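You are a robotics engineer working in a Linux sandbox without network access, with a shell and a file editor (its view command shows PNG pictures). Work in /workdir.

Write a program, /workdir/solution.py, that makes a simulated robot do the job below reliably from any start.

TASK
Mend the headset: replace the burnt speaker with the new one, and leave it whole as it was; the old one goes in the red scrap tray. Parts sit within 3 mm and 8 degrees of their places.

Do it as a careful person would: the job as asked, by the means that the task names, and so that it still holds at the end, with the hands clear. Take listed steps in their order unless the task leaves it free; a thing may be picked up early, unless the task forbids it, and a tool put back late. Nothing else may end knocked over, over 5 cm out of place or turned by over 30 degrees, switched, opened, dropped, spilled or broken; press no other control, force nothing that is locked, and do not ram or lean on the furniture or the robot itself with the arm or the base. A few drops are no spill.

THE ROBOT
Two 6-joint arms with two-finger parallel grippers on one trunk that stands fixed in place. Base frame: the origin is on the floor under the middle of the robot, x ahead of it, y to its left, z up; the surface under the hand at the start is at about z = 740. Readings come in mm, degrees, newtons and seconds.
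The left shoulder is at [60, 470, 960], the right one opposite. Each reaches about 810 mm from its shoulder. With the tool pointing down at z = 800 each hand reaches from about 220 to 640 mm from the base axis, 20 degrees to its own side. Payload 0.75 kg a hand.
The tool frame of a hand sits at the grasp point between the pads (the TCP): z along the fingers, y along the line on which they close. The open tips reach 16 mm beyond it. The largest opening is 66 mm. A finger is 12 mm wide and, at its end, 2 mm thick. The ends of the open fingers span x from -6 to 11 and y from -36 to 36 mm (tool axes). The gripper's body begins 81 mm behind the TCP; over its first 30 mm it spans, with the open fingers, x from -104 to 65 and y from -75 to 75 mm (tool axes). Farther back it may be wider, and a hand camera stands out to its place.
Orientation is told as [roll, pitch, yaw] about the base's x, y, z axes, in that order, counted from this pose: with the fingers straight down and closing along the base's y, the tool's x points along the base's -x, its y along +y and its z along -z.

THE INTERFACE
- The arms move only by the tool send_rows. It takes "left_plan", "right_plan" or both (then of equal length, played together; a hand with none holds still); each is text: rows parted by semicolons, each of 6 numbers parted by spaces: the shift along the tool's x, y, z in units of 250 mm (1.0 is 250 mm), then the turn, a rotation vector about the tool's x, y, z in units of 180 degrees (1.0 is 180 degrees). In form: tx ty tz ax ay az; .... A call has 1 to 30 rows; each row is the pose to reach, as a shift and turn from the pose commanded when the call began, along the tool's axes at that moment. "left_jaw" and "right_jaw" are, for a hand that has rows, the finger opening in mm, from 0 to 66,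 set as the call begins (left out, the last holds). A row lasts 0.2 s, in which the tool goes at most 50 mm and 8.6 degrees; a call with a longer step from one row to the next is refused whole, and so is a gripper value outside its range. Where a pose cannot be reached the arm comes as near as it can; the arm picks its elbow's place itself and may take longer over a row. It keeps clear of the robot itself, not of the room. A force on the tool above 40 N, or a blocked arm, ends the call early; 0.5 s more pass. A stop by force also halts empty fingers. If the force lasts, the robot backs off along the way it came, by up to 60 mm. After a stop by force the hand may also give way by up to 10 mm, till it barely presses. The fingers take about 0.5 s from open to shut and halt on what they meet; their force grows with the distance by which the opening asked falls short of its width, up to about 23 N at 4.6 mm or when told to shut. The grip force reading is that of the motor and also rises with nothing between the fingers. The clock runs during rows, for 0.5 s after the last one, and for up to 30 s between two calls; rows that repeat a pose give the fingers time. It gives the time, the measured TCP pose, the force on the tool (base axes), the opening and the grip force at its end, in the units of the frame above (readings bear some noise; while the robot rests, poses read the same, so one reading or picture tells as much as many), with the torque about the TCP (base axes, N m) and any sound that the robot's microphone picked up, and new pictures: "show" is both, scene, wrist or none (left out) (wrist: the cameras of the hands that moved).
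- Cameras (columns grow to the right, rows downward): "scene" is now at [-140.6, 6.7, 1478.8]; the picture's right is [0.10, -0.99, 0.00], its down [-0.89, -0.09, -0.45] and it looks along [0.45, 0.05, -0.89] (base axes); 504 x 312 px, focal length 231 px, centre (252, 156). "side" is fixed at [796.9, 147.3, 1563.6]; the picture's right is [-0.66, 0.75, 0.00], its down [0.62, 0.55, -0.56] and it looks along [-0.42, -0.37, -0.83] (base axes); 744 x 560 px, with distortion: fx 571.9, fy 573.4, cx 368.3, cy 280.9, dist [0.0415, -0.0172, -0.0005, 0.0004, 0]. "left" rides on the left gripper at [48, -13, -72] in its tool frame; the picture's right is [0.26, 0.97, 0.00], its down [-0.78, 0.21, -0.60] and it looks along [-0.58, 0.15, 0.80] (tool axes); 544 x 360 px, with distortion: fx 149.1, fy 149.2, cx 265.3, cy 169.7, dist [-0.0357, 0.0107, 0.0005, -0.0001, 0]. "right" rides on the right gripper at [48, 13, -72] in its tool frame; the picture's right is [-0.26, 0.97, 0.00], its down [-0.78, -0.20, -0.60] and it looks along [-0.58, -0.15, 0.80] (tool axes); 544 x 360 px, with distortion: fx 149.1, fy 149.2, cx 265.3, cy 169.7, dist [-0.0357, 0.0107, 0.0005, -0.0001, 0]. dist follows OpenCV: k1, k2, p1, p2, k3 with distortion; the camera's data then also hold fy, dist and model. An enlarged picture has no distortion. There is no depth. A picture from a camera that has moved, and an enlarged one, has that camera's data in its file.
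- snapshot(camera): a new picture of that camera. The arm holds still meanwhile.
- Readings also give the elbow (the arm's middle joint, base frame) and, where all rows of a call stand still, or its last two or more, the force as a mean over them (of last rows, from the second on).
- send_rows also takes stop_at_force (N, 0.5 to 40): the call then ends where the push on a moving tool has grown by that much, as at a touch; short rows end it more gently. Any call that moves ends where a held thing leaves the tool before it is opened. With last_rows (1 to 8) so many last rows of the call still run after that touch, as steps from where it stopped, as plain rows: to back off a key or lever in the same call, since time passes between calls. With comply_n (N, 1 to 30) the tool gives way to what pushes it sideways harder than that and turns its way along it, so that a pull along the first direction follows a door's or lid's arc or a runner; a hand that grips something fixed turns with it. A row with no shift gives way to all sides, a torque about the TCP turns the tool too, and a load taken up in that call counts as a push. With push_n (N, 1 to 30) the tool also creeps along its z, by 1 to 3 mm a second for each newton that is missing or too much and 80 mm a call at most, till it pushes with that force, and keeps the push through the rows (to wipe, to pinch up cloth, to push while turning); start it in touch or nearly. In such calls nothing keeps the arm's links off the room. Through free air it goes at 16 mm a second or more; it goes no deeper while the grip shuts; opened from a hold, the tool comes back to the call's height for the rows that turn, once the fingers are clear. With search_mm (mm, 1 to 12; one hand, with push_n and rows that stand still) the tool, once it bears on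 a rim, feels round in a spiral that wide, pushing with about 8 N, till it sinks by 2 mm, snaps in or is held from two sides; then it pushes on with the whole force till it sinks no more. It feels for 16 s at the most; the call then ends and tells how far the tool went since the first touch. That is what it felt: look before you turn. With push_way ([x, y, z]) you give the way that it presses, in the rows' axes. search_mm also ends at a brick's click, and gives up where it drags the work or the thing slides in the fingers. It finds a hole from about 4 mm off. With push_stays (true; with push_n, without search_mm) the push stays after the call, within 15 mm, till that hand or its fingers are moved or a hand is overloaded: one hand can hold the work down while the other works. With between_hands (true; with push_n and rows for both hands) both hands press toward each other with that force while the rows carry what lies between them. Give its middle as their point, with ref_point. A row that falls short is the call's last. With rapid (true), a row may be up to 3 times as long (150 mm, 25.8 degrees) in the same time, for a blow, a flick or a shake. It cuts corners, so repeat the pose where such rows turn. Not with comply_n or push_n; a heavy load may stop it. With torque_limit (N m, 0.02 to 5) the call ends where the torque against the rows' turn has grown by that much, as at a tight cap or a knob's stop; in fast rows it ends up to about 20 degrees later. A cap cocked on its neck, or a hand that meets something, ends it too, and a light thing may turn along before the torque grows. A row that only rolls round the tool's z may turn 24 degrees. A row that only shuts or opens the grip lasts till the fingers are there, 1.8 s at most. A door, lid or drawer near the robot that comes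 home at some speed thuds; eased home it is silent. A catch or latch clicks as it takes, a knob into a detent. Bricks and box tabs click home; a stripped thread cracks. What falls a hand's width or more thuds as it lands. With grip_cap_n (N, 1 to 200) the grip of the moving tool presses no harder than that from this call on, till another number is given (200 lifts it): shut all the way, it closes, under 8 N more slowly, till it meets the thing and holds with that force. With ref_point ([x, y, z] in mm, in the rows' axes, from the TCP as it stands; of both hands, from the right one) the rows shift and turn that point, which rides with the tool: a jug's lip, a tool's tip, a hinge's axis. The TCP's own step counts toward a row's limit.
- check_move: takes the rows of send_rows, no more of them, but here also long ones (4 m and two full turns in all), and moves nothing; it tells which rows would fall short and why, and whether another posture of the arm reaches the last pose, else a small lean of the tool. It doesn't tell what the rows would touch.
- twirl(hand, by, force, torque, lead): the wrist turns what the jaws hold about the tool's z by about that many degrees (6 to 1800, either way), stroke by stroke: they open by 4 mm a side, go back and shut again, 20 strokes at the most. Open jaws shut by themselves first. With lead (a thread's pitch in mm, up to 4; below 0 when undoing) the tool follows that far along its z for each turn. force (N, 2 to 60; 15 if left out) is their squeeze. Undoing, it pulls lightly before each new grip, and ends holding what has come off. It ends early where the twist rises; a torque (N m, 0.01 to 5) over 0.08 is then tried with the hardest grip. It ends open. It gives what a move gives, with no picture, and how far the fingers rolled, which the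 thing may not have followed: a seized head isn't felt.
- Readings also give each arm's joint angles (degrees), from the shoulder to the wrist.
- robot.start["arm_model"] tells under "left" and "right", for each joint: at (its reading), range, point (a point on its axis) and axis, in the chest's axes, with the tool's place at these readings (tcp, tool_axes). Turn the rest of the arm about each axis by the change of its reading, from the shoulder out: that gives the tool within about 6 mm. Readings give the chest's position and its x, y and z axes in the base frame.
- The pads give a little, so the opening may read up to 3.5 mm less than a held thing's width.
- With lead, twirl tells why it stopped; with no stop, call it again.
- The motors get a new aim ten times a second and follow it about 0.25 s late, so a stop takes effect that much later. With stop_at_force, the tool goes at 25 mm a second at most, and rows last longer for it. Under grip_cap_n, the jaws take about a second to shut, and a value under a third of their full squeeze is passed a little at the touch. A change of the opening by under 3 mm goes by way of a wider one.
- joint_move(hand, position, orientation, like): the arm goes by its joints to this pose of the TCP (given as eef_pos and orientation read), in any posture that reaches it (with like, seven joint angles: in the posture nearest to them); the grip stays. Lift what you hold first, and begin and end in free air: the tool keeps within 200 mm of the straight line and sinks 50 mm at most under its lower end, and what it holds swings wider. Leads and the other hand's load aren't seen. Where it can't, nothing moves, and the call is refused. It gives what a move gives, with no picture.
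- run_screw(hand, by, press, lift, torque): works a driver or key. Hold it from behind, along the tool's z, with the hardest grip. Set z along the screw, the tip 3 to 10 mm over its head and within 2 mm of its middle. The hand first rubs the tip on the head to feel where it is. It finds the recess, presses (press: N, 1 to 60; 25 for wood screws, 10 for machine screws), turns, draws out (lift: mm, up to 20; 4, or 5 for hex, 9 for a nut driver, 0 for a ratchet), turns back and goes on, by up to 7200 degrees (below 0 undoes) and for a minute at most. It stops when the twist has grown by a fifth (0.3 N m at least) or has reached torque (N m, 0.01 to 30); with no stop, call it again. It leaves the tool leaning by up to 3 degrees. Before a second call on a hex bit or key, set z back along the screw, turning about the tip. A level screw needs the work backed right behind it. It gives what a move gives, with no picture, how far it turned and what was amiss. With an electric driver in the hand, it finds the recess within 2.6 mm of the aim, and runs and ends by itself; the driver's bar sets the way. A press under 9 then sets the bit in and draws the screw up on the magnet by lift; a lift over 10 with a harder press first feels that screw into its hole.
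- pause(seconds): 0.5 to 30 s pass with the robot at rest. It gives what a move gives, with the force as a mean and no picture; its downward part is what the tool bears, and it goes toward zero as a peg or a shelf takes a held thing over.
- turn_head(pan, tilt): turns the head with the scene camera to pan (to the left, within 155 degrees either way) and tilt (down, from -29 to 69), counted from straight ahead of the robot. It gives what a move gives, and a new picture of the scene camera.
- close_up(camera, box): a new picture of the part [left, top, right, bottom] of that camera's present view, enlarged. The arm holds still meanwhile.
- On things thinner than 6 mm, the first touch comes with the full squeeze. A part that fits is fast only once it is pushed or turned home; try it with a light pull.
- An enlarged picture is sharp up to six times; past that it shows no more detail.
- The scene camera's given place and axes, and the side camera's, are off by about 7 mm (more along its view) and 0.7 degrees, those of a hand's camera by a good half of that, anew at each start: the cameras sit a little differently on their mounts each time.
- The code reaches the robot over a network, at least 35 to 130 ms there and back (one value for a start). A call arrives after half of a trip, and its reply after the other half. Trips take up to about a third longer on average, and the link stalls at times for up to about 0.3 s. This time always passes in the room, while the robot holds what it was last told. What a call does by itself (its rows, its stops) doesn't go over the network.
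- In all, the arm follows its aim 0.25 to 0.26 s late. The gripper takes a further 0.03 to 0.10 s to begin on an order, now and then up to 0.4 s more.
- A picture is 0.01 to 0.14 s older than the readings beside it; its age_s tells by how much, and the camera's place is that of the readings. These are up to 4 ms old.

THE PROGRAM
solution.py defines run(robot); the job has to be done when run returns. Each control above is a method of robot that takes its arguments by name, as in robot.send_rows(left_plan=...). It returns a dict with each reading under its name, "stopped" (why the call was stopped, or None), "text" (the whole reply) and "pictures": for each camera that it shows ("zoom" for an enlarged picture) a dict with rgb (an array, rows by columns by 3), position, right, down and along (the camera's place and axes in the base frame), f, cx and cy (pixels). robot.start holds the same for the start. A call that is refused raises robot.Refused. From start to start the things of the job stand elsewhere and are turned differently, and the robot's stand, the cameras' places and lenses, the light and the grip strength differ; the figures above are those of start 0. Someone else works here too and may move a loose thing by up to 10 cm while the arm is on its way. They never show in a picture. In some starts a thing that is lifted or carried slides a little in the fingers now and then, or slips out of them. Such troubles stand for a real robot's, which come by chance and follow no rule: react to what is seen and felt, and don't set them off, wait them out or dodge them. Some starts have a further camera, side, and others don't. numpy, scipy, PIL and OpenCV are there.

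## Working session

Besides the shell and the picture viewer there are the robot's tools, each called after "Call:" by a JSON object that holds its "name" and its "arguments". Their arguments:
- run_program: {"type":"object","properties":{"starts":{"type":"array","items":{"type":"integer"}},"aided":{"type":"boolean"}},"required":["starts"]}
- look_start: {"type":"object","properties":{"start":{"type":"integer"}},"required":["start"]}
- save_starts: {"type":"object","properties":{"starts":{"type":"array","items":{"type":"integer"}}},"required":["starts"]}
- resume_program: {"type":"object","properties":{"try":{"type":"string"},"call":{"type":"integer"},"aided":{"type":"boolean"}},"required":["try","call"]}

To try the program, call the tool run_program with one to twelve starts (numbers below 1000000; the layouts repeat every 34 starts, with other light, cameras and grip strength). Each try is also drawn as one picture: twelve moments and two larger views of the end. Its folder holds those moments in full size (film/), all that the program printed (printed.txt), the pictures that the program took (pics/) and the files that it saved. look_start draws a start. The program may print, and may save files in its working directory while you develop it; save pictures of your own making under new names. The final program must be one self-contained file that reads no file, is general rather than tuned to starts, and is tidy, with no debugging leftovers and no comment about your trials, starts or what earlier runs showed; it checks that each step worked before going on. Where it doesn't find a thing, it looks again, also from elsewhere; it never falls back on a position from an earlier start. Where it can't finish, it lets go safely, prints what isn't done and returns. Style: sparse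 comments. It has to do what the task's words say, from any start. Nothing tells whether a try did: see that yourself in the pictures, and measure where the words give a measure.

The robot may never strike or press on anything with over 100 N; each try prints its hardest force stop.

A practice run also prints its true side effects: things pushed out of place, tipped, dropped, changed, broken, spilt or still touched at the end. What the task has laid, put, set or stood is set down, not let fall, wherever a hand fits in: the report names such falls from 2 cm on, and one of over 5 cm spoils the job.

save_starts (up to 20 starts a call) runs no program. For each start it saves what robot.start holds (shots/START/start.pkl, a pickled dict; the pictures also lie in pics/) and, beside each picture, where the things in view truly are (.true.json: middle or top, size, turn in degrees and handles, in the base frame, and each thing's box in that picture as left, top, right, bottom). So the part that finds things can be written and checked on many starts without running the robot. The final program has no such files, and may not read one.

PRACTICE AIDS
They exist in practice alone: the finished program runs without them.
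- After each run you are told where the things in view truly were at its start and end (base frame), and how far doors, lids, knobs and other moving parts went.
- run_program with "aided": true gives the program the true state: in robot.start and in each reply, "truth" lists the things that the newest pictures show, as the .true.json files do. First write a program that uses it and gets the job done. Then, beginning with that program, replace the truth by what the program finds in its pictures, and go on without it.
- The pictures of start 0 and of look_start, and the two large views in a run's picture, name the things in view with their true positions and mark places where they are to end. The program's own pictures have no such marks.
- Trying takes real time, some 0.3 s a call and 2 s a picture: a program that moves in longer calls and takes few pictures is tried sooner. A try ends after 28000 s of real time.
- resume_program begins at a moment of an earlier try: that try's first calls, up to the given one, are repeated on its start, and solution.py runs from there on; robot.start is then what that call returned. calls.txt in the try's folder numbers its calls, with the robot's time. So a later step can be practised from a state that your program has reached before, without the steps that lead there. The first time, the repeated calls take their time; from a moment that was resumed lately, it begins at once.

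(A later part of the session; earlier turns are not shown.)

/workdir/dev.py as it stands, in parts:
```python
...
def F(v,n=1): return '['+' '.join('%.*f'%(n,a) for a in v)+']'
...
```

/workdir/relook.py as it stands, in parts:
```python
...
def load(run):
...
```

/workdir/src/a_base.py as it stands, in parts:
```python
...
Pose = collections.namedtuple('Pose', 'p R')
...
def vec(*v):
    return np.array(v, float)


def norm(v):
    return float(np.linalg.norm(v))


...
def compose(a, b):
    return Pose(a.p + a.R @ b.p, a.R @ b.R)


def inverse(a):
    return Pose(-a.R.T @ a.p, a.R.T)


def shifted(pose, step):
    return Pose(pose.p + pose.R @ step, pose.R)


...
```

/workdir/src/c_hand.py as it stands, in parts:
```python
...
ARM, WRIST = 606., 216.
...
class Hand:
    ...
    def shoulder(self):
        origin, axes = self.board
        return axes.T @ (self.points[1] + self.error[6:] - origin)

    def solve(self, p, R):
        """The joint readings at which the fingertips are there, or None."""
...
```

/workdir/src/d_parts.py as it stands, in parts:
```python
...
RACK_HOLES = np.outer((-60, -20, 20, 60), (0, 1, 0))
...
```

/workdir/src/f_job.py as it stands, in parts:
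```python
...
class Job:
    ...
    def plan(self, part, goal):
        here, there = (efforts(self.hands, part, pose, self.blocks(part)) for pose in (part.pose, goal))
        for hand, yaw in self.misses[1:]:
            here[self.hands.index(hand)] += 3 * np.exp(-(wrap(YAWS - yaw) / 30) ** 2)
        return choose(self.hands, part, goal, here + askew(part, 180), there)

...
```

Call:
{"name": "run_program", "arguments": {"starts": [2063,2064,2065,2066,2067,2068,2069,2070,2071,2072,2073,2074]}}

```text
start 2063: the program ran to its end; ended at 902 s after 1067 calls; force stops 0; side effects: none; picture: runs/061_start2063/film.png
truly, at the start (base frame, mm): new speaker middle [300.0, 47.0, 754.0], turned -161.0 degrees; red dust screen middle [423.0, 20.0, 777.0], turned -90.0 degrees; black ear pad middle [423.0, 20.0, 780.0], turned -90.0 degrees; scrap top [414.0, -285.0, 755.0], turned -127.0 degrees; blue project board middle [452.0, 2.0, 765.0], turned -90.0 degrees; black headset middle [482.0, -49.0, 772.0], turned -90.0 degrees; red scrap tray middle [414.0, -285.0, 760.0], turned -127.0 degrees
truly, at the end (base frame, mm): new speaker middle [424.0, 21.0, 770.0], turned -82.0 degrees; blue speaker plate middle [424.0, 21.0, 775.0], turned -91.0 degrees; white pin middle [447.0, -3.0, 772.0], turned -83.0 degrees; white pin middle [448.0, 44.0, 772.0], turned -100.0 degrees; white pin middle [401.0, 45.0, 772.0], turned -119.0 degrees; red dust screen middle [424.0, 21.0, 779.0], turned -90.0 degrees; black ear pad middle [424.0, 21.0, 782.0], turned -93.0 degrees; burnt speaker middle [414.0, -284.0, 762.0], turned -79.0 degrees; scrap top [414.0, -285.0, 755.0], turned -127.0 degrees; red scrap tray middle [414.0, -285.0, 760.0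], turned -127.0 degrees; blue t-shirt middle [619.0, 464.0, 773.0]; green t-shirt middle [619.0, -472.0, 773.0]; cream basket middle [632.0, 470.0, 770.0], turned -90.0 degrees; yellow basket middle [632.0, -466.0, 770.0], turned -90.0 degrees; black headset middle [482.0, -49.0, 774.0], turned -91.0 degrees

start 2064: the program ran to its end; ended at 917 s after 1137 calls; force stops 0; side effects: none; picture: runs/061_start2064/film.png
truly, at the start (base frame, mm): new speaker middle [278.0, 53.0, 758.0], turned -19.0 degrees; red dust screen middle [373.0, 20.0, 777.0], turned -90.0 degrees; black ear pad middle [373.0, 20.0, 780.0], turned -90.0 degrees; scrap top [316.0, -304.0, 754.0], turned 82.0 degrees; black headset middle [432.0, -49.0, 772.0], turned -90.0 degrees; red scrap tray middle [316.0, -305.0, 759.0], turned 82.0 degrees; blue project board middle [402.0, 2.0, 765.0], turned -90.0 degrees; headset leaflet middle [687.0, -55.0, 873.0], turned -97.0 degrees
truly, at the end (base frame, mm): new speaker middle [374.0, 21.0, 770.0], turned -19.0 degrees; blue speaker plate middle [374.0, 21.0, 775.0], turned -91.0 degrees; white pin middle [397.0, -3.0, 771.0], turned -83.0 degrees; white pin middle [398.0, 44.0, 772.0], turned -95.0 degrees; white pin middle [350.0, -2.0, 771.0], turned -96.0 degrees; red dust screen middle [374.0, 21.0, 779.0], turned -91.0 degrees; black ear pad middle [374.0, 21.0, 782.0], turned -94.0 degrees; burnt speaker middle [324.0, -306.0, 761.0], turned -57.0 degrees; scrap top [320.0, -310.0, 753.0], turned 83.0 degrees; red scrap tray middle [320.0, -311.0, 758.0], turned 83.0 degrees; blue t-shirt middle [569.0, 464.0, 773.0]; green t-shirt middle [569.0, -472.0, 773.0]; cream basket middle [582.0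, 470.0, 770.0], turned -90.0 degrees; yellow basket middle [582.0, -466.0, 770.0], turned -90.0 degrees; black headset middle [432.0, -49.0, 774.0], turned -91.0 degrees

start 2065: the program ran to its end; ended at 833 s after 1013 calls; force stops 0; side effects: none; picture: runs/061_start2065/film.png
truly, at the start (base frame, mm): new speaker middle [318.0, -173.0, 758.0], turned 69.0 degrees; red dust screen middle [423.0, 20.0, 777.0], turned -90.0 degrees; black ear pad middle [423.0, 20.0, 780.0], turned -90.0 degrees; scrap top [361.0, -275.0, 755.0], turned -16.0 degrees; blue project board middle [452.0, 2.0, 765.0], turned -90.0 degrees; black headset middle [482.0, -49.0, 772.0], turned -90.0 degrees; red scrap tray middle [361.0, -275.0, 760.0], turned -16.0 degrees
truly, at the end (base frame, mm): new speaker middle [424.0, 21.0, 770.0], turned 27.0 degrees; blue speaker plate middle [423.0, 21.0, 775.0], turned -91.0 degrees; white pin middle [447.0, -2.0, 771.0], turned -81.0 degrees; white pin middle [448.0, 44.0, 772.0], turned -88.0 degrees; white pin middle [400.0, -2.0, 771.0], turned -89.0 degrees; red dust screen middle [423.0, 21.0, 779.0], turned -91.0 degrees; black ear pad middle [424.0, 21.0, 782.0], turned -93.0 degrees; burnt speaker middle [365.0, -270.0, 762.0], turned -71.0 degrees; scrap top [361.0, -275.0, 755.0], turned -17.0 degrees; red scrap tray middle [361.0, -275.0, 760.0], turned -17.0 degrees; green t-shirt middle [620.0, -472.0, 773.0]; blue t-shirt middle [619.0, 464.0, 773.0]; yellow basket middle [632.0, -466.0, 770.0], turned -90.0 degrees; cream basket middle [632.0, 470.0, 770.0], turned -90.0 degrees; black headset middle [482.0, -49.0, 774.0], turned -91.0 degrees

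start 2066: the program ran to its end; ended at 886 s after 1054 calls; force stops 0; side effects: none; picture: runs/061_start2066/film.png
truly, at the start (base frame, mm): new speaker middle [299.0, -30.0, 754.0], turned -157.0 degrees; red dust screen middle [423.0, 20.0, 777.0], turned -90.0 degrees; black ear pad middle [423.0, 20.0, 780.0], turned -90.0 degrees; scrap top [435.0, -248.0, 755.0], turned -175.0 degrees; blue project board middle [452.0, 2.0, 765.0], turned -90.0 degrees; black headset middle [482.0, -49.0, 772.0], turned -90.0 degrees; red scrap tray middle [435.0, -248.0, 760.0], turned -175.0 degrees
truly, at the end (base frame, mm): new speaker middle [424.0, 22.0, 770.0], turned -81.0 degrees; blue speaker plate middle [424.0, 21.0, 775.0], turned -91.0 degrees; white pin middle [447.0, -3.0, 772.0], turned -77.0 degrees; white pin middle [448.0, 44.0, 772.0], turned -86.0 degrees; white pin middle [400.0, -2.0, 770.0], turned -11.0 degrees; red dust screen middle [424.0, 21.0, 779.0], turned -92.0 degrees; black ear pad middle [424.0, 21.0, 782.0], turned -92.0 degrees; burnt speaker middle [441.0, -246.0, 762.0], turned -78.0 degrees; scrap top [435.0, -248.0, 755.0], turned -175.0 degrees; red scrap tray middle [435.0, -248.0, 760.0], turned -175.0 degrees; blue t-shirt middle [619.0, 464.0, 773.0]; green t-shirt middle [619.0, -472.0, 773.0]; cream basket middle [632.0, 470.0, 770.0], turned -90.0 degrees; yellow basket middle [632.0, -466.0, 770.0], turned -90.0 degrees; black headset middle [482.0, -49.0, 774.0], turned -91.0 degrees

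start 2067: the program ran to its end; ended at 984 s after 1125 calls; force stops 0; side effects: none; picture: runs/061_start2067/film.png
truly, at the start (base frame, mm): new speaker middle [281.0, -236.0, 747.0], turned 175.0 degrees; red dust screen middle [423.0, 20.0, 777.0], turned -90.0 degrees; black ear pad middle [423.0, 20.0, 780.0], turned -90.0 degrees; scrap top [471.0, -250.0, 755.0], turned 21.0 degrees; blue project board middle [452.0, 2.0, 765.0], turned -90.0 degrees; black headset middle [482.0, -49.0, 772.0], turned -90.0 degrees; red scrap tray middle [471.0, -250.0, 760.0], turned 21.0 degrees; headset leaflet middle [750.0, -36.0, 873.0], turned -87.0 degrees
truly, at the end (base frame, mm): new speaker middle [424.0, 22.0, 770.0], turned 103.0 degrees; blue speaker plate middle [424.0, 21.0, 775.0], turned -91.0 degrees; white pin middle [447.0, -2.0, 771.0], turned -84.0 degrees; white pin middle [448.0, 44.0, 772.0], turned -82.0 degrees; white pin middle [401.0, 45.0, 772.0], turned -109.0 degrees; red dust screen middle [424.0, 21.0, 779.0], turned -92.0 degrees; black ear pad middle [424.0, 21.0, 782.0], turned -95.0 degrees; burnt speaker middle [472.0, -248.0, 762.0], turned -90.0 degrees; scrap top [471.0, -250.0, 755.0], turned 21.0 degrees; red scrap tray middle [471.0, -250.0, 760.0], turned 21.0 degrees; green t-shirt middle [619.0, -472.0, 773.0]; blue t-shirt middle [619.0, 464.0, 773.0]; yellow basket middle [632.0, -466.0, 770.0], turned -90.0 degrees; cream basket middle [632.0, 470.0, 770.0], turned -90.0 degrees; black headset middle [482.0, -49.0, 774.0], turned -91.0 degrees

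start 2068: the program ran to its end; ended at 893 s after 1075 calls; force stops 0; side effects: none; picture: runs/061_start2068/film.png
truly, at the start (base frame, mm): new speaker middle [318.0, 80.0, 758.0], turned -113.0 degrees; red dust screen middle [423.0, 20.0, 777.0], turned -90.0 degrees; black ear pad middle [423.0, 20.0, 780.0], turned -90.0 degrees; scrap top [458.0, -216.0, 755.0], turned -179.0 degrees; black headset middle [482.0, -49.0, 772.0], turned -90.0 degrees; red scrap tray middle [458.0, -216.0, 760.0], turned -179.0 degrees; blue project board middle [452.0, 2.0, 765.0], turned -90.0 degrees
truly, at the end (base frame, mm): new speaker middle [424.0, 21.0, 770.0], turned -112.0 degrees; blue speaker plate middle [424.0, 21.0, 775.0], turned -91.0 degrees; white pin middle [447.0, -3.0, 771.0], turned -82.0 degrees; white pin middle [448.0, 44.0, 772.0], turned -89.0 degrees; white pin middle [401.0, 45.0, 772.0], turned -95.0 degrees; red dust screen middle [424.0, 21.0, 779.0], turned -89.0 degrees; black ear pad middle [424.0, 21.0, 782.0], turned -93.0 degrees; burnt speaker middle [457.0, -215.0, 762.0], turned -90.0 degrees; scrap top [458.0, -216.0, 755.0], turned -179.0 degrees; red scrap tray middle [458.0, -216.0, 760.0], turned -179.0 degrees; blue t-shirt middle [619.0, 464.0, 773.0]; green t-shirt middle [619.0, -472.0, 773.0]; cream basket middle [632.0, 470.0, 770.0], turned -90.0 degrees; yellow basket middle [632.0, -466.0, 770.0], turned -90.0 degrees; black headset middle [482.0, -49.0, 774.0], turned -91.0 degrees

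start 2069: the program ran to its end; ended at 838 s after 992 calls; force stops 0; side effects: none; picture: runs/061_start2069/film.png
truly, at the start (base frame, mm): new speaker middle [325.0, -279.0, 758.0], turned -157.0 degrees; red dust screen middle [423.0, 20.0, 777.0], turned -90.0 degrees; black ear pad middle [423.0, 20.0, 780.0], turned -90.0 degrees; scrap top [428.0, -285.0, 755.0], turned 161.0 degrees; blue project board middle [452.0, 2.0, 765.0], turned -90.0 degrees; black headset middle [482.0, -49.0, 772.0], turned -90.0 degrees; red scrap tray middle [428.0, -285.0, 760.0], turned 161.0 degrees
truly, at the end (base frame, mm): new speaker middle [424.0, 22.0, 770.0], turned 161.0 degrees; blue speaker plate middle [424.0, 21.0, 775.0], turned -91.0 degrees; white pin middle [447.0, -2.0, 772.0], turned -82.0 degrees; white pin middle [448.0, 44.0, 772.0], turned -90.0 degrees; white pin middle [400.0, -1.0, 772.0], turned -107.0 degrees; red dust screen middle [424.0, 21.0, 779.0], turned -91.0 degrees; black ear pad middle [424.0, 22.0, 782.0], turned -95.0 degrees; burnt speaker middle [429.0, -284.0, 762.0], turned -79.0 degrees; scrap top [428.0, -285.0, 755.0], turned 161.0 degrees; red scrap tray middle [428.0, -285.0, 760.0], turned 161.0 degrees; blue t-shirt middle [619.0, 464.0, 773.0]; green t-shirt middle [620.0, -472.0, 773.0]; cream basket middle [632.0, 470.0, 770.0], turned -90.0 degrees; yellow basket middle [632.0, -466.0, 770.0], turned -90.0 degrees; black headset middle [482.0, -49.0, 774.0], turned -91.0 degrees

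start 2070: the program ran to its end; ended at 871 s after 1070 calls; force stops 0; side effects: none; picture: runs/061_start2070/film.png
truly, at the start (base frame, mm): new speaker middle [440.0, 108.0, 758.0], turned 36.0 degrees; red dust screen middle [423.0, 20.0, 777.0], turned -90.0 degrees; black ear pad middle [423.0, 20.0, 780.0], turned -90.0 degrees; scrap top [359.0, -227.0, 755.0], turned -110.0 degrees; red scrap tray middle [359.0, -227.0, 760.0], turned -110.0 degrees; black headset middle [482.0, -49.0, 772.0], turned -90.0 degrees; blue project board middle [452.0, 2.0, 765.0], turned -90.0 degrees; green t-shirt middle [620.0, -472.0, 773.0]
truly, at the end (base frame, mm): new speaker middle [424.0, 21.0, 770.0], turned 36.0 degrees; blue speaker plate middle [424.0, 21.0, 775.0], turned -91.0 degrees; white pin middle [447.0, -3.0, 772.0], turned -84.0 degrees; white pin middle [448.0, 44.0, 772.0], turned -88.0 degrees; white pin middle [400.0, -2.0, 770.0], turned -15.0 degrees; red dust screen middle [424.0, 21.0, 779.0], turned -92.0 degrees; black ear pad middle [424.0, 21.0, 782.0], turned -94.0 degrees; burnt speaker middle [358.0, -226.0, 762.0], turned -61.0 degrees; scrap top [359.0, -227.0, 755.0], turned -110.0 degrees; red scrap tray middle [359.0, -227.0, 760.0], turned -110.0 degrees; green t-shirt middle [620.0, -472.0, 773.0]; blue t-shirt middle [619.0, 464.0, 773.0]; yellow basket middle [632.0, -466.0, 770.0], turned -90.0 degrees; cream basket middle [632.0, 470.0, 770.0], turned -90.0 degrees; black headset middle [482.0, -49.0, 774.0], turned -91.0 degrees

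start 2071: the program ran to its end; ended at 942 s after 1101 calls; force stops 0; side effects: none; picture: runs/061_start2071/film.png
truly, at the start (base frame, mm): new speaker middle [308.0, -225.0, 758.0], turned 162.0 degrees; red dust screen middle [423.0, 20.0, 777.0], turned -90.0 degrees; black ear pad middle [423.0, 20.0, 780.0], turned -90.0 degrees; scrap top [371.0, -321.0, 752.0], turned 68.0 degrees; blue project board middle [452.0, 2.0, 765.0], turned -90.0 degrees; black headset middle [482.0, -49.0, 772.0], turned -90.0 degrees; red scrap tray middle [371.0, -322.0, 757.0], turned 68.0 degrees
truly, at the end (base frame, mm): new speaker middle [424.0, 22.0, 770.0], turned 113.0 degrees; blue speaker plate middle [425.0, 22.0, 775.0], turned -91.0 degrees; white pin middle [447.0, -2.0, 772.0], turned -81.0 degrees; white pin middle [402.0, 46.0, 772.0], turned -82.0 degrees; red dust screen middle [425.0, 21.0, 779.0], turned -89.0 degrees; black ear pad middle [424.0, 22.0, 782.0], turned -99.0 degrees; burnt speaker middle [371.0, -319.0, 759.0], turned -61.0 degrees; scrap top [369.0, -326.0, 751.0], turned 65.0 degrees; red scrap tray middle [369.0, -327.0, 756.0], turned 65.0 degrees; green t-shirt middle [620.0, -472.0, 773.0]; blue t-shirt middle [619.0, 464.0, 773.0]; yellow basket middle [632.0, -466.0, 770.0], turned -90.0 degrees; cream basket middle [632.0, 470.0, 770.0], turned -90.0 degrees; black headset middle [482.0, -49.0, 774.0], turned -91.0 degrees

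start 2072: the program ran to its end; ended at 948 s after 1128 calls; force stops 0; side effects: none; picture: runs/061_start2072/film.png
truly, at the start (base frame, mm): new speaker middle [297.0, -135.0, 753.0], turned 58.0 degrees; red dust screen middle [423.0, 20.0, 777.0], turned -90.0 degrees; black ear pad middle [423.0, 20.0, 780.0], turned -90.0 degrees; scrap top [487.0, -238.0, 755.0], turned -90.0 degrees; blue project board middle [452.0, 2.0, 765.0], turned -90.0 degrees; red scrap tray middle [487.0, -238.0, 760.0], turned -90.0 degrees; black headset middle [482.0, -49.0, 772.0], turned -90.0 degrees; green t-shirt middle [619.0, -472.0, 773.0]; headset leaflet middle [754.0, 78.0, 873.0], turned -98.0 degrees; yellow basket middle [632.0, -466.0, 770.0], turned -90.0 degrees
truly, at the end (base frame, mm): new speaker middle [424.0, 21.0, 770.0], turned 107.0 degrees; blue speaker plate middle [424.0, 21.0, 775.0], turned -91.0 degrees; white pin middle [447.0, -3.0, 771.0], turned -81.0 degrees; white pin middle [448.0, 44.0, 771.0], turned -94.0 degrees; red dust screen middle [424.0, 21.0, 779.0], turned -90.0 degrees; black ear pad middle [424.0, 21.0, 782.0], turned -92.0 degrees; burnt speaker middle [485.0, -239.0, 762.0], turned -90.0 degrees; scrap top [487.0, -238.0, 755.0], turned -90.0 degrees; red scrap tray middle [487.0, -238.0, 760.0], turned -90.0 degrees; green t-shirt middle [619.0, -472.0, 773.0]; blue t-shirt middle [619.0, 464.0, 773.0]; yellow basket middle [632.0, -466.0, 770.0], turned -90.0 degrees; cream basket middle [632.0, 470.0, 770.0], turned -90.0 degrees; black headset middle [482.0, -49.0, 774.0], turned -91.0 degrees

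start 2073: the program ran to its end; ended at 839 s after 1001 calls; force stops 0; side effects: none; picture: runs/061_start2073/film.png
truly, at the start (base frame, mm): new speaker middle [321.0, -198.0, 758.0], turned 103.0 degrees; red dust screen middle [423.0, 20.0, 777.0], turned -90.0 degrees; black ear pad middle [423.0, 20.0, 780.0], turned -90.0 degrees; scrap top [487.0, -238.0, 755.0], turned -90.0 degrees; blue project board middle [452.0, 2.0, 765.0], turned -90.0 degrees; black headset middle [482.0, -49.0, 772.0], turned -90.0 degrees; red scrap tray middle [487.0, -238.0, 760.0], turned -90.0 degrees
truly, at the end (base frame, mm): new speaker middle [424.0, 21.0, 770.0], turned 63.0 degrees; blue speaker plate middle [424.0, 21.0, 775.0], turned -91.0 degrees; white pin middle [447.0, -2.0, 772.0], turned -91.0 degrees; white pin middle [448.0, 44.0, 772.0], turned -108.0 degrees; red dust screen middle [424.0, 21.0, 779.0], turned -91.0 degrees; black ear pad middle [424.0, 21.0, 782.0], turned -91.0 degrees; burnt speaker middle [492.0, -236.0, 762.0], turned -91.0 degrees; scrap top [487.0, -238.0, 755.0], turned -90.0 degrees; red scrap tray middle [487.0, -238.0, 760.0], turned -90.0 degrees; blue t-shirt middle [619.0, 464.0, 773.0]; green t-shirt middle [620.0, -472.0, 773.0]; cream basket middle [632.0, 470.0, 770.0], turned -90.0 degrees; yellow basket middle [632.0, -466.0, 770.0], turned -90.0 degrees; black headset middle [482.0, -49.0, 774.0], turned -91.0 degrees

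start 2074: the program ran to its end; ended at 321 s after 364 calls; force stops 0; side effects: none; picture: runs/061_start2074/film.png
truly, at the start (base frame, mm): new speaker middle [298.0, -28.0, 753.0], turned -30.0 degrees; red dust screen middle [423.0, -80.0, 777.0], turned -90.0 degrees; black ear pad middle [423.0, -80.0, 780.0], turned -90.0 degrees; scrap top [477.0, -321.0, 755.0], turned -6.0 degrees; red scrap tray middle [477.0, -321.0, 760.0], turned -6.0 degrees; black headset middle [482.0, -149.0, 772.0], turned -90.0 degrees; blue project board middle [452.0, -98.0, 765.0], turned -90.0 degrees; green t-shirt middle [619.0, -572.0, 773.0]; yellow basket middle [632.0, -566.0, 770.0], turned -90.0 degrees; headset leaflet middle [744.0, -74.0, 873.0], turned -85.0 degrees
truly, at the end (base frame, mm): new speaker middle [297.0, -28.0, 752.0], turned -30.0 degrees; orange gasket middle [424.0, -79.0, 776.0], turned -91.0 degrees; blue speaker plate middle [423.0, -79.0, 775.0], turned -91.0 degrees; white pin middle [447.0, -102.0, 771.0], turned -91.0 degrees; white pin middle [400.0, -102.0, 771.0], turned -91.0 degrees; red dust screen middle [504.0, -146.0, 755.0], turned -89.0 degrees; black ear pad middle [364.0, 31.0, 764.0], turned -90.0 degrees; burnt speaker middle [424.0, -79.0, 770.0], turned -91.0 degrees; scrap top [477.0, -321.0, 755.0], turned -6.0 degrees; red scrap tray middle [477.0, -321.0, 760.0], turned -6.0 degrees; black headset middle [482.0, -149.0, 773.0], turned -91.0 degrees; blue t-shirt middle [619.0, 364.0, 773.0]; cream basket middle [632.0, 370.0, 770.0], turned -90.0 degrees; green t-shirt middle [619.0, -572.0, 773.0]; yellow basket middle [632.0, -566.0, 770.0], turned -90.0 degrees; blue project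 board middle [452.0, -98.0, 765.0], turned -90.0 degrees
Stopped: no hand gets at the pin. Not done: pull the pins; take off the plate; take off the gasket; put the burnt speaker in the tray; fit the new speaker; fit the gasket; fit the plate; fit the pin; fit the pin; fit the pin; fit the pin; fit the dust screen; fit the ear pad.
```

```bash
cd /workdir && cat > t_far.py <<'E'
from dev import *
from S import *
class Rb: pass
r=Rb(); r.start=pickle.load(open('shots/272/start.pkl','rb'))
for C in ((423,-80),(423,-30),(423,20),(373,-30)):
    j=Job(r); print('cup',C)
    for h in j.hands: h.board=Pose(vec(*C,0),np.eye(3))
    j.pad.where=j.screen.where='unknown'
    for pin in j.pins:
        s=''
        for k in range(4):
            g=j.plan(pin,shifted(j.rack,RACK_HOLES[k]))
            if not g.hand: s+=' |     none      '; continue
            qs=[];est=[]
            for pose in (pin.pose,g.goal):
                p,R=compose(pose,inverse(g.held)); qs.append(g.hand.solve(p,R)[1]); arm=p-R[:,2]*WRIST-g.hand.shoulder(); n=norm(arm)
                est.append(90-np.degrees(np.arcsin(arm[2]/n)+np.arccos(min(1,n/ARM))))
            s+=' | %s %5.1f q %2.0f %2.0f (%2.0f %2.0f)'%(g.hand.side[0],g.cost,*qs,*est)
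        print(F(pin.pose.p[:2],0),s)
E
OMP_NUM_THREADS=1 python3 t_far.py
```

```text
cup (423, -80)
[23 23]  | r   9.9 q 40 61 (50 71) | r  20.0 q 39 66 (49 76) | l  54.5 q 61 54 (72 65) | l  54.5 q 61 50 (72 61)
[-23 23]  | r   7.1 q 52 59 (64 70) | l   6.0 q 50 61 (61 71) | l   2.9 q 52 57 (62 67) | l   1.7 q 52 52 (62 62)
[-23 -23]  | r   9.7 q 32 63 (42 72) | r  16.7 q 31 64 (42 74) |     none       | l 165.3 q 66 50 (76 61)
[23 -23]  | r   7.0 q 51 59 (62 70) | r  13.2 q 52 65 (63 75) | l  12.8 q 64 54 (74 64) | l  12.9 q 64 50 (74 61)
cup (423, -30)
[23 23]  | l  11.6 q 58 59 (69 69) | l   9.8 q 58 53 (69 63) | l   9.7 q 59 51 (70 62) | l   9.7 q 59 47 (70 58)
[-23 23]  | l   5.1 q 43 59 (53 69) | l   2.2 q 44 55 (55 65) | l   1.4 q 46 52 (56 62) | l   1.4 q 46 48 (56 58)
[-23 -23]  | r  16.5 q 37 67 (47 77) | l  26.4 q 63 60 (73 70) | l  23.5 q 63 53 (73 63) | l  23.3 q 63 50 (73 60)
[23 -23]  | l   8.3 q 54 57 (64 68) | l   5.6 q 55 54 (66 64) | l   5.6 q 55 49 (66 60) | l   5.6 q 55 46 (66 56)
cup (423, 20)
[23 23]  | l   5.1 q 54 53 (65 64) | l   4.7 q 54 51 (65 61) | l   4.7 q 54 48 (65 58) | l   4.8 q 54 44 (65 54)
[-23 23]  | l   2.4 q 38 54 (48 64) | l   1.4 q 39 51 (49 61) | l   1.4 q 39 47 (49 57) | l   1.4 q 39 43 (49 54)
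[-23 -23]  | l   8.4 q 58 55 (68 65) | l   7.0 q 55 55 (66 65) | l   6.4 q 55 51 (66 61) | l   6.4 q 55 47 (66 58)
[23 -23]  | l   4.4 q 49 55 (60 65) | l   3.7 q 51 52 (62 62) | l   3.4 q 54 50 (64 60) | l   3.4 q 54 46 (64 57)
cup (373, -30)
[23 23]  | l   4.6 q 54 53 (65 63) | l   4.4 q 54 51 (65 61) | l   4.4 q 54 46 (65 57) | l   4.4 q 54 42 (65 52)
[-23 23]  | l   1.8 q 40 53 (50 63) | l   1.4 q 41 50 (51 60) | l   1.4 q 41 45 (51 55) | l   1.4 q 41 41 (51 51)
[-23 -23]  | r   8.3 q 33 63 (44 72) | l   7.9 q 58 53 (68 63) | l   7.7 q 58 49 (68 59) | l   7.7 q 58 44 (68 54)
[23 -23]  | l   4.2 q 51 54 (62 64) | l   4.0 q 51 48 (62 59) | l   4.0 q 51 44 (62 54) | l   4.1 q 54 42 (64 52)
```

```bash
cd /workdir && cmp solution.py bak/solution_061.py && echo same && wc -l src/*.py && cat src/e_plan.py
```

```text
same
  259 src/a_base.py
  125 src/b_board.py
  292 src/c_hand.py
  209 src/d_parts.py
  133 src/e_plan.py
  994 src/f_job.py
 2012 total


# ---------------------------------------------------------------- choosing a grip

class Part:
    """A part of the headset. Its pose is that of its middle, which seat counts from the cup's face.

    It goes in by depth, from within so much of a point that is ahead of its place, as seen from the hand.
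    The fingers open to opening, and take it with their tips hold over its middle.
    It is white or dark by its tone, or has a hue. A match with a picture is fair or good by the share of edges found.
    Its forms stand in for it while it is upset.
    """
    snaps, spins, within, ahead, turns = False, False, .8, 0, (0,)
    tone, hue, fair, good, forms, lie = 0, None, .54, .83, (), None

    def __init__(self, name, shape, radius, height, seat, depth, width, opening, hold, **traits):
        self.name, self.shape, self.radius, self.height, self.seat, self.depth = name, shape, radius, height, seat, depth
        self.width, self.opening, self.hold = width, opening, hold
        self.pose, self.where, self.tugs, self.upset = Pose(UP * CUP_Z + seat, np.eye(3)), 'cup', 0, None
        vars(self).update(traits)

    def like(self, **traits):
        other = copy.copy(self)
        vars(other).update(traits)
        return other

    def turned(self, pose):
        return [Pose(pose.p, pose.R @ rot([0, 0, turn])) for turn in self.turns]

    def doubt(self, aside, turning=True):
        return vec(aside, aside, 3, 8, 8, 15 if turning and len(self.turns) > 1 else .1)

    def rim(self, pose=None, margin=0):
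        p, R = pose or self.pose
        return np.concatenate([SPOKES[::6] * (self.radius + margin) + UP * s * self.height / 2
                               for s in (-1, 1)]) @ R.T + p

    def block(self):
        return [*self.pose.p[:2], self.radius, self.rim()[:, 2].max()]


CUP_Z = 767.
BEAM_X, BEAM_Z = 177., 833.
YAWS = np.arange(0, 360, 10)
LEANS = np.arange(-24, 37, 4)
Grip = collections.namedtuple('Grip', 'cost hand held goal')


def hand_points(gap):
    points = [(65, y, -88) for y in (-30, 0, 30)] + [(-104, y, -97) for y in (-40, 0, 40)]
    points += [(x, y, -97) for x in (-30, 30) for y in (-75, 75)]
    for d in (0, 3, 6, 9, 14, 22, 32, 44, 56):
        section = [(4.9 + .2 * d, 0), (-4.9 - .36 * d, 0), (0, 0), (4.9 + .2 * d, 2 + .44 * d),
                   (-4.9 - .36 * d, 2 + .44 * d), (0, 2 + .44 * d)]
        points += [(x, s * (gap / 2 + y), -d) for x, y in section for s in (-1, 1)]
    return np.array(points, float)


def holds(part):
    """Ways to hold a level part: the fingertips' places and turns about its middle (kind by yaw), and their costs."""
    is_pin = part.shape is PIN
    sides = (-36, 36) if part.radius > 40 else (0,) if part.lie is None else (0, -2.5, 2.5)
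    p, R, cost = [], [], []
    for lean, side, ahead in itertools.product(LEANS, sides, (-3, -1.5, 0, 1.5, 3, 4.5) if is_pin else (0,)):
        sin, cos = np.sin(np.radians(lean)), np.cos(np.radians(lean))
        off_pad = abs(ahead * cos - 3 * sin) * is_pin
        if off_pad < 3.6:
            p.append(vec(ahead, side, part.hold + 3.5 * abs(sin) * (not is_pin)))
            R.append(tool(0, lean))
            cost.append(((lean - (16 if is_pin else 4)) / 14) ** 2 + (off_pad / 1.8) ** 2
                        + abs(side) * (part.radius < 40))
    turns = np.array([rot([0, 0, yaw]) for yaw in YAWS])
    return np.einsum('yij,kj->kyi', turns, p), np.einsum('yij,kjl->kyil', turns, R), np.array(cost)[:, None]


def crowding(part, p, R, blocks):
    """The cost of how near the hand comes to other things in these poses."""
    points = np.concatenate([hand_points(part.opening), hand_points(part.width)[12:40]])
    P = (p[..., None, :] + points @ np.swapaxes(R, -1, -2)).astype(np.float32)
    low = (P[..., 2] - ground(P)).min(-1)
    clear = np.full(p.shape[:-1], 9.)
    for x, y, radius, top in blocks[np.linalg.norm(blocks[:, :2] - p[0, 0, :2], axis=1) < blocks[:, 2] + 170]:
        gap = np.maximum(np.hypot(P[..., 0] - x, P[..., 1] - y) - radius, 2 * (P[..., 2] - top))
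        clear = np.minimum(clear, gap.min(-1))
    return ((4 - clear).clip(0) / 1.7) ** 2 + 30 * (1 - clear).clip(0) + 30 * (.3 - low).clip(0)


def strain(hand, p, R):
    """The cost of these poses to the arm: a long reach, a wrist twisted far or hardly bent, the robot's beam near."""
    body = (p[..., None, :] + hand_points(0)[:10] @ np.swapaxes(R, -1, -2)) @ hand.board.R.T + hand.board.p
    clear = np.maximum(body[..., 0] - BEAM_X, body[..., 2] - BEAM_Z).min(-1)
    arm = p - R[..., 2] * WRIST - hand.shoulder()
    reach = np.linalg.norm(arm, axis=-1)
    twist = np.degrees(np.arccos((unit(arm[..., :2]) * -unit(R[..., :2, 0])).sum(-1).clip(-1, 1)))
    pitch = np.arcsin(arm[..., 2:] / reach[..., None]) - np.arccos((reach[..., None] / ARM).clip(0, 1))
    forearm = unit(arm * (1, 1, 0)) * np.cos(pitch) + UP * np.sin(pitch)
    bend = np.degrees(np.arccos((forearm * R[..., 2]).sum(-1).clip(-1, 1)))
    return (((reach - 540).clip(0) / 18) ** 2 + 3 * (reach - 588).clip(0) + (twist / 90) ** 2 + (twist - 150).clip(0)
            + ((32 - bend).clip(0) / 6) ** 2 + ((30 - clear).clip(0) / 6) ** 2)


def efforts(hands, part, pose, blocks):
    """For each hand, the cost of each hold on the part in this pose."""
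    p, R, cost = holds(part)
    tilt = level(pose.R)[0]
    p, R = p @ tilt.T + pose.p, tilt @ R
    slant = np.degrees(np.arccos(-R[..., 2, 2].clip(-1, 1)))
    cost = cost / 2 + crowding(part, p, R, blocks) + ((slant - 25).clip(0) / 8) ** 2 + (8 * R[..., 2, 1]) ** 2
    return np.array([cost + strain(hand, p, R) for hand in hands])


def askew(part, period):
    """For a part that must be taken one way, the cost of each yaw of the hand."""
    return 0 if part.lie is None else (wrap(YAWS - level(part.pose.R)[1] - part.lie, period) / 9) ** 2


def choose(hands, part, goal, here, there):
    """The cheapest grip that suits both ends of a carry; the goal is turned to suit it, if the part spins."""
    p, R, _ = holds(part)
    yaw = level(part.pose.R)[1]
    turns = wrap(YAWS) if part.spins else [wrap(level(goal.R)[1] - yaw)]
    total = np.stack([here + np.roll(there, -int(round(turn / 10)), -1) + abs(turn) / 120 for turn in turns], -1)
    for _ in range(60):
        h, kind, k, t = np.unravel_index(total.argmin(), total.shape)
        held = inverse(compose(Pose(np.zeros(3), rot([0, 0, -yaw])), Pose(p[kind, k], R[kind, k])))
        end = Pose(goal.p, level(goal.R)[0] @ rot([0, 0, yaw + turns[t]]))
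        if hands[h].solve(*compose(part.pose, inverse(held))) is None:
            total[h, kind, k] = np.inf
        elif hands[h].solve(*compose(end, inverse(held))) is None:
            total[h, kind, k, t] = np.inf
        else:
            return Grip(total[h, kind, k, t], hands[h], held, end)
    return Grip(np.inf, None, None, None)
```

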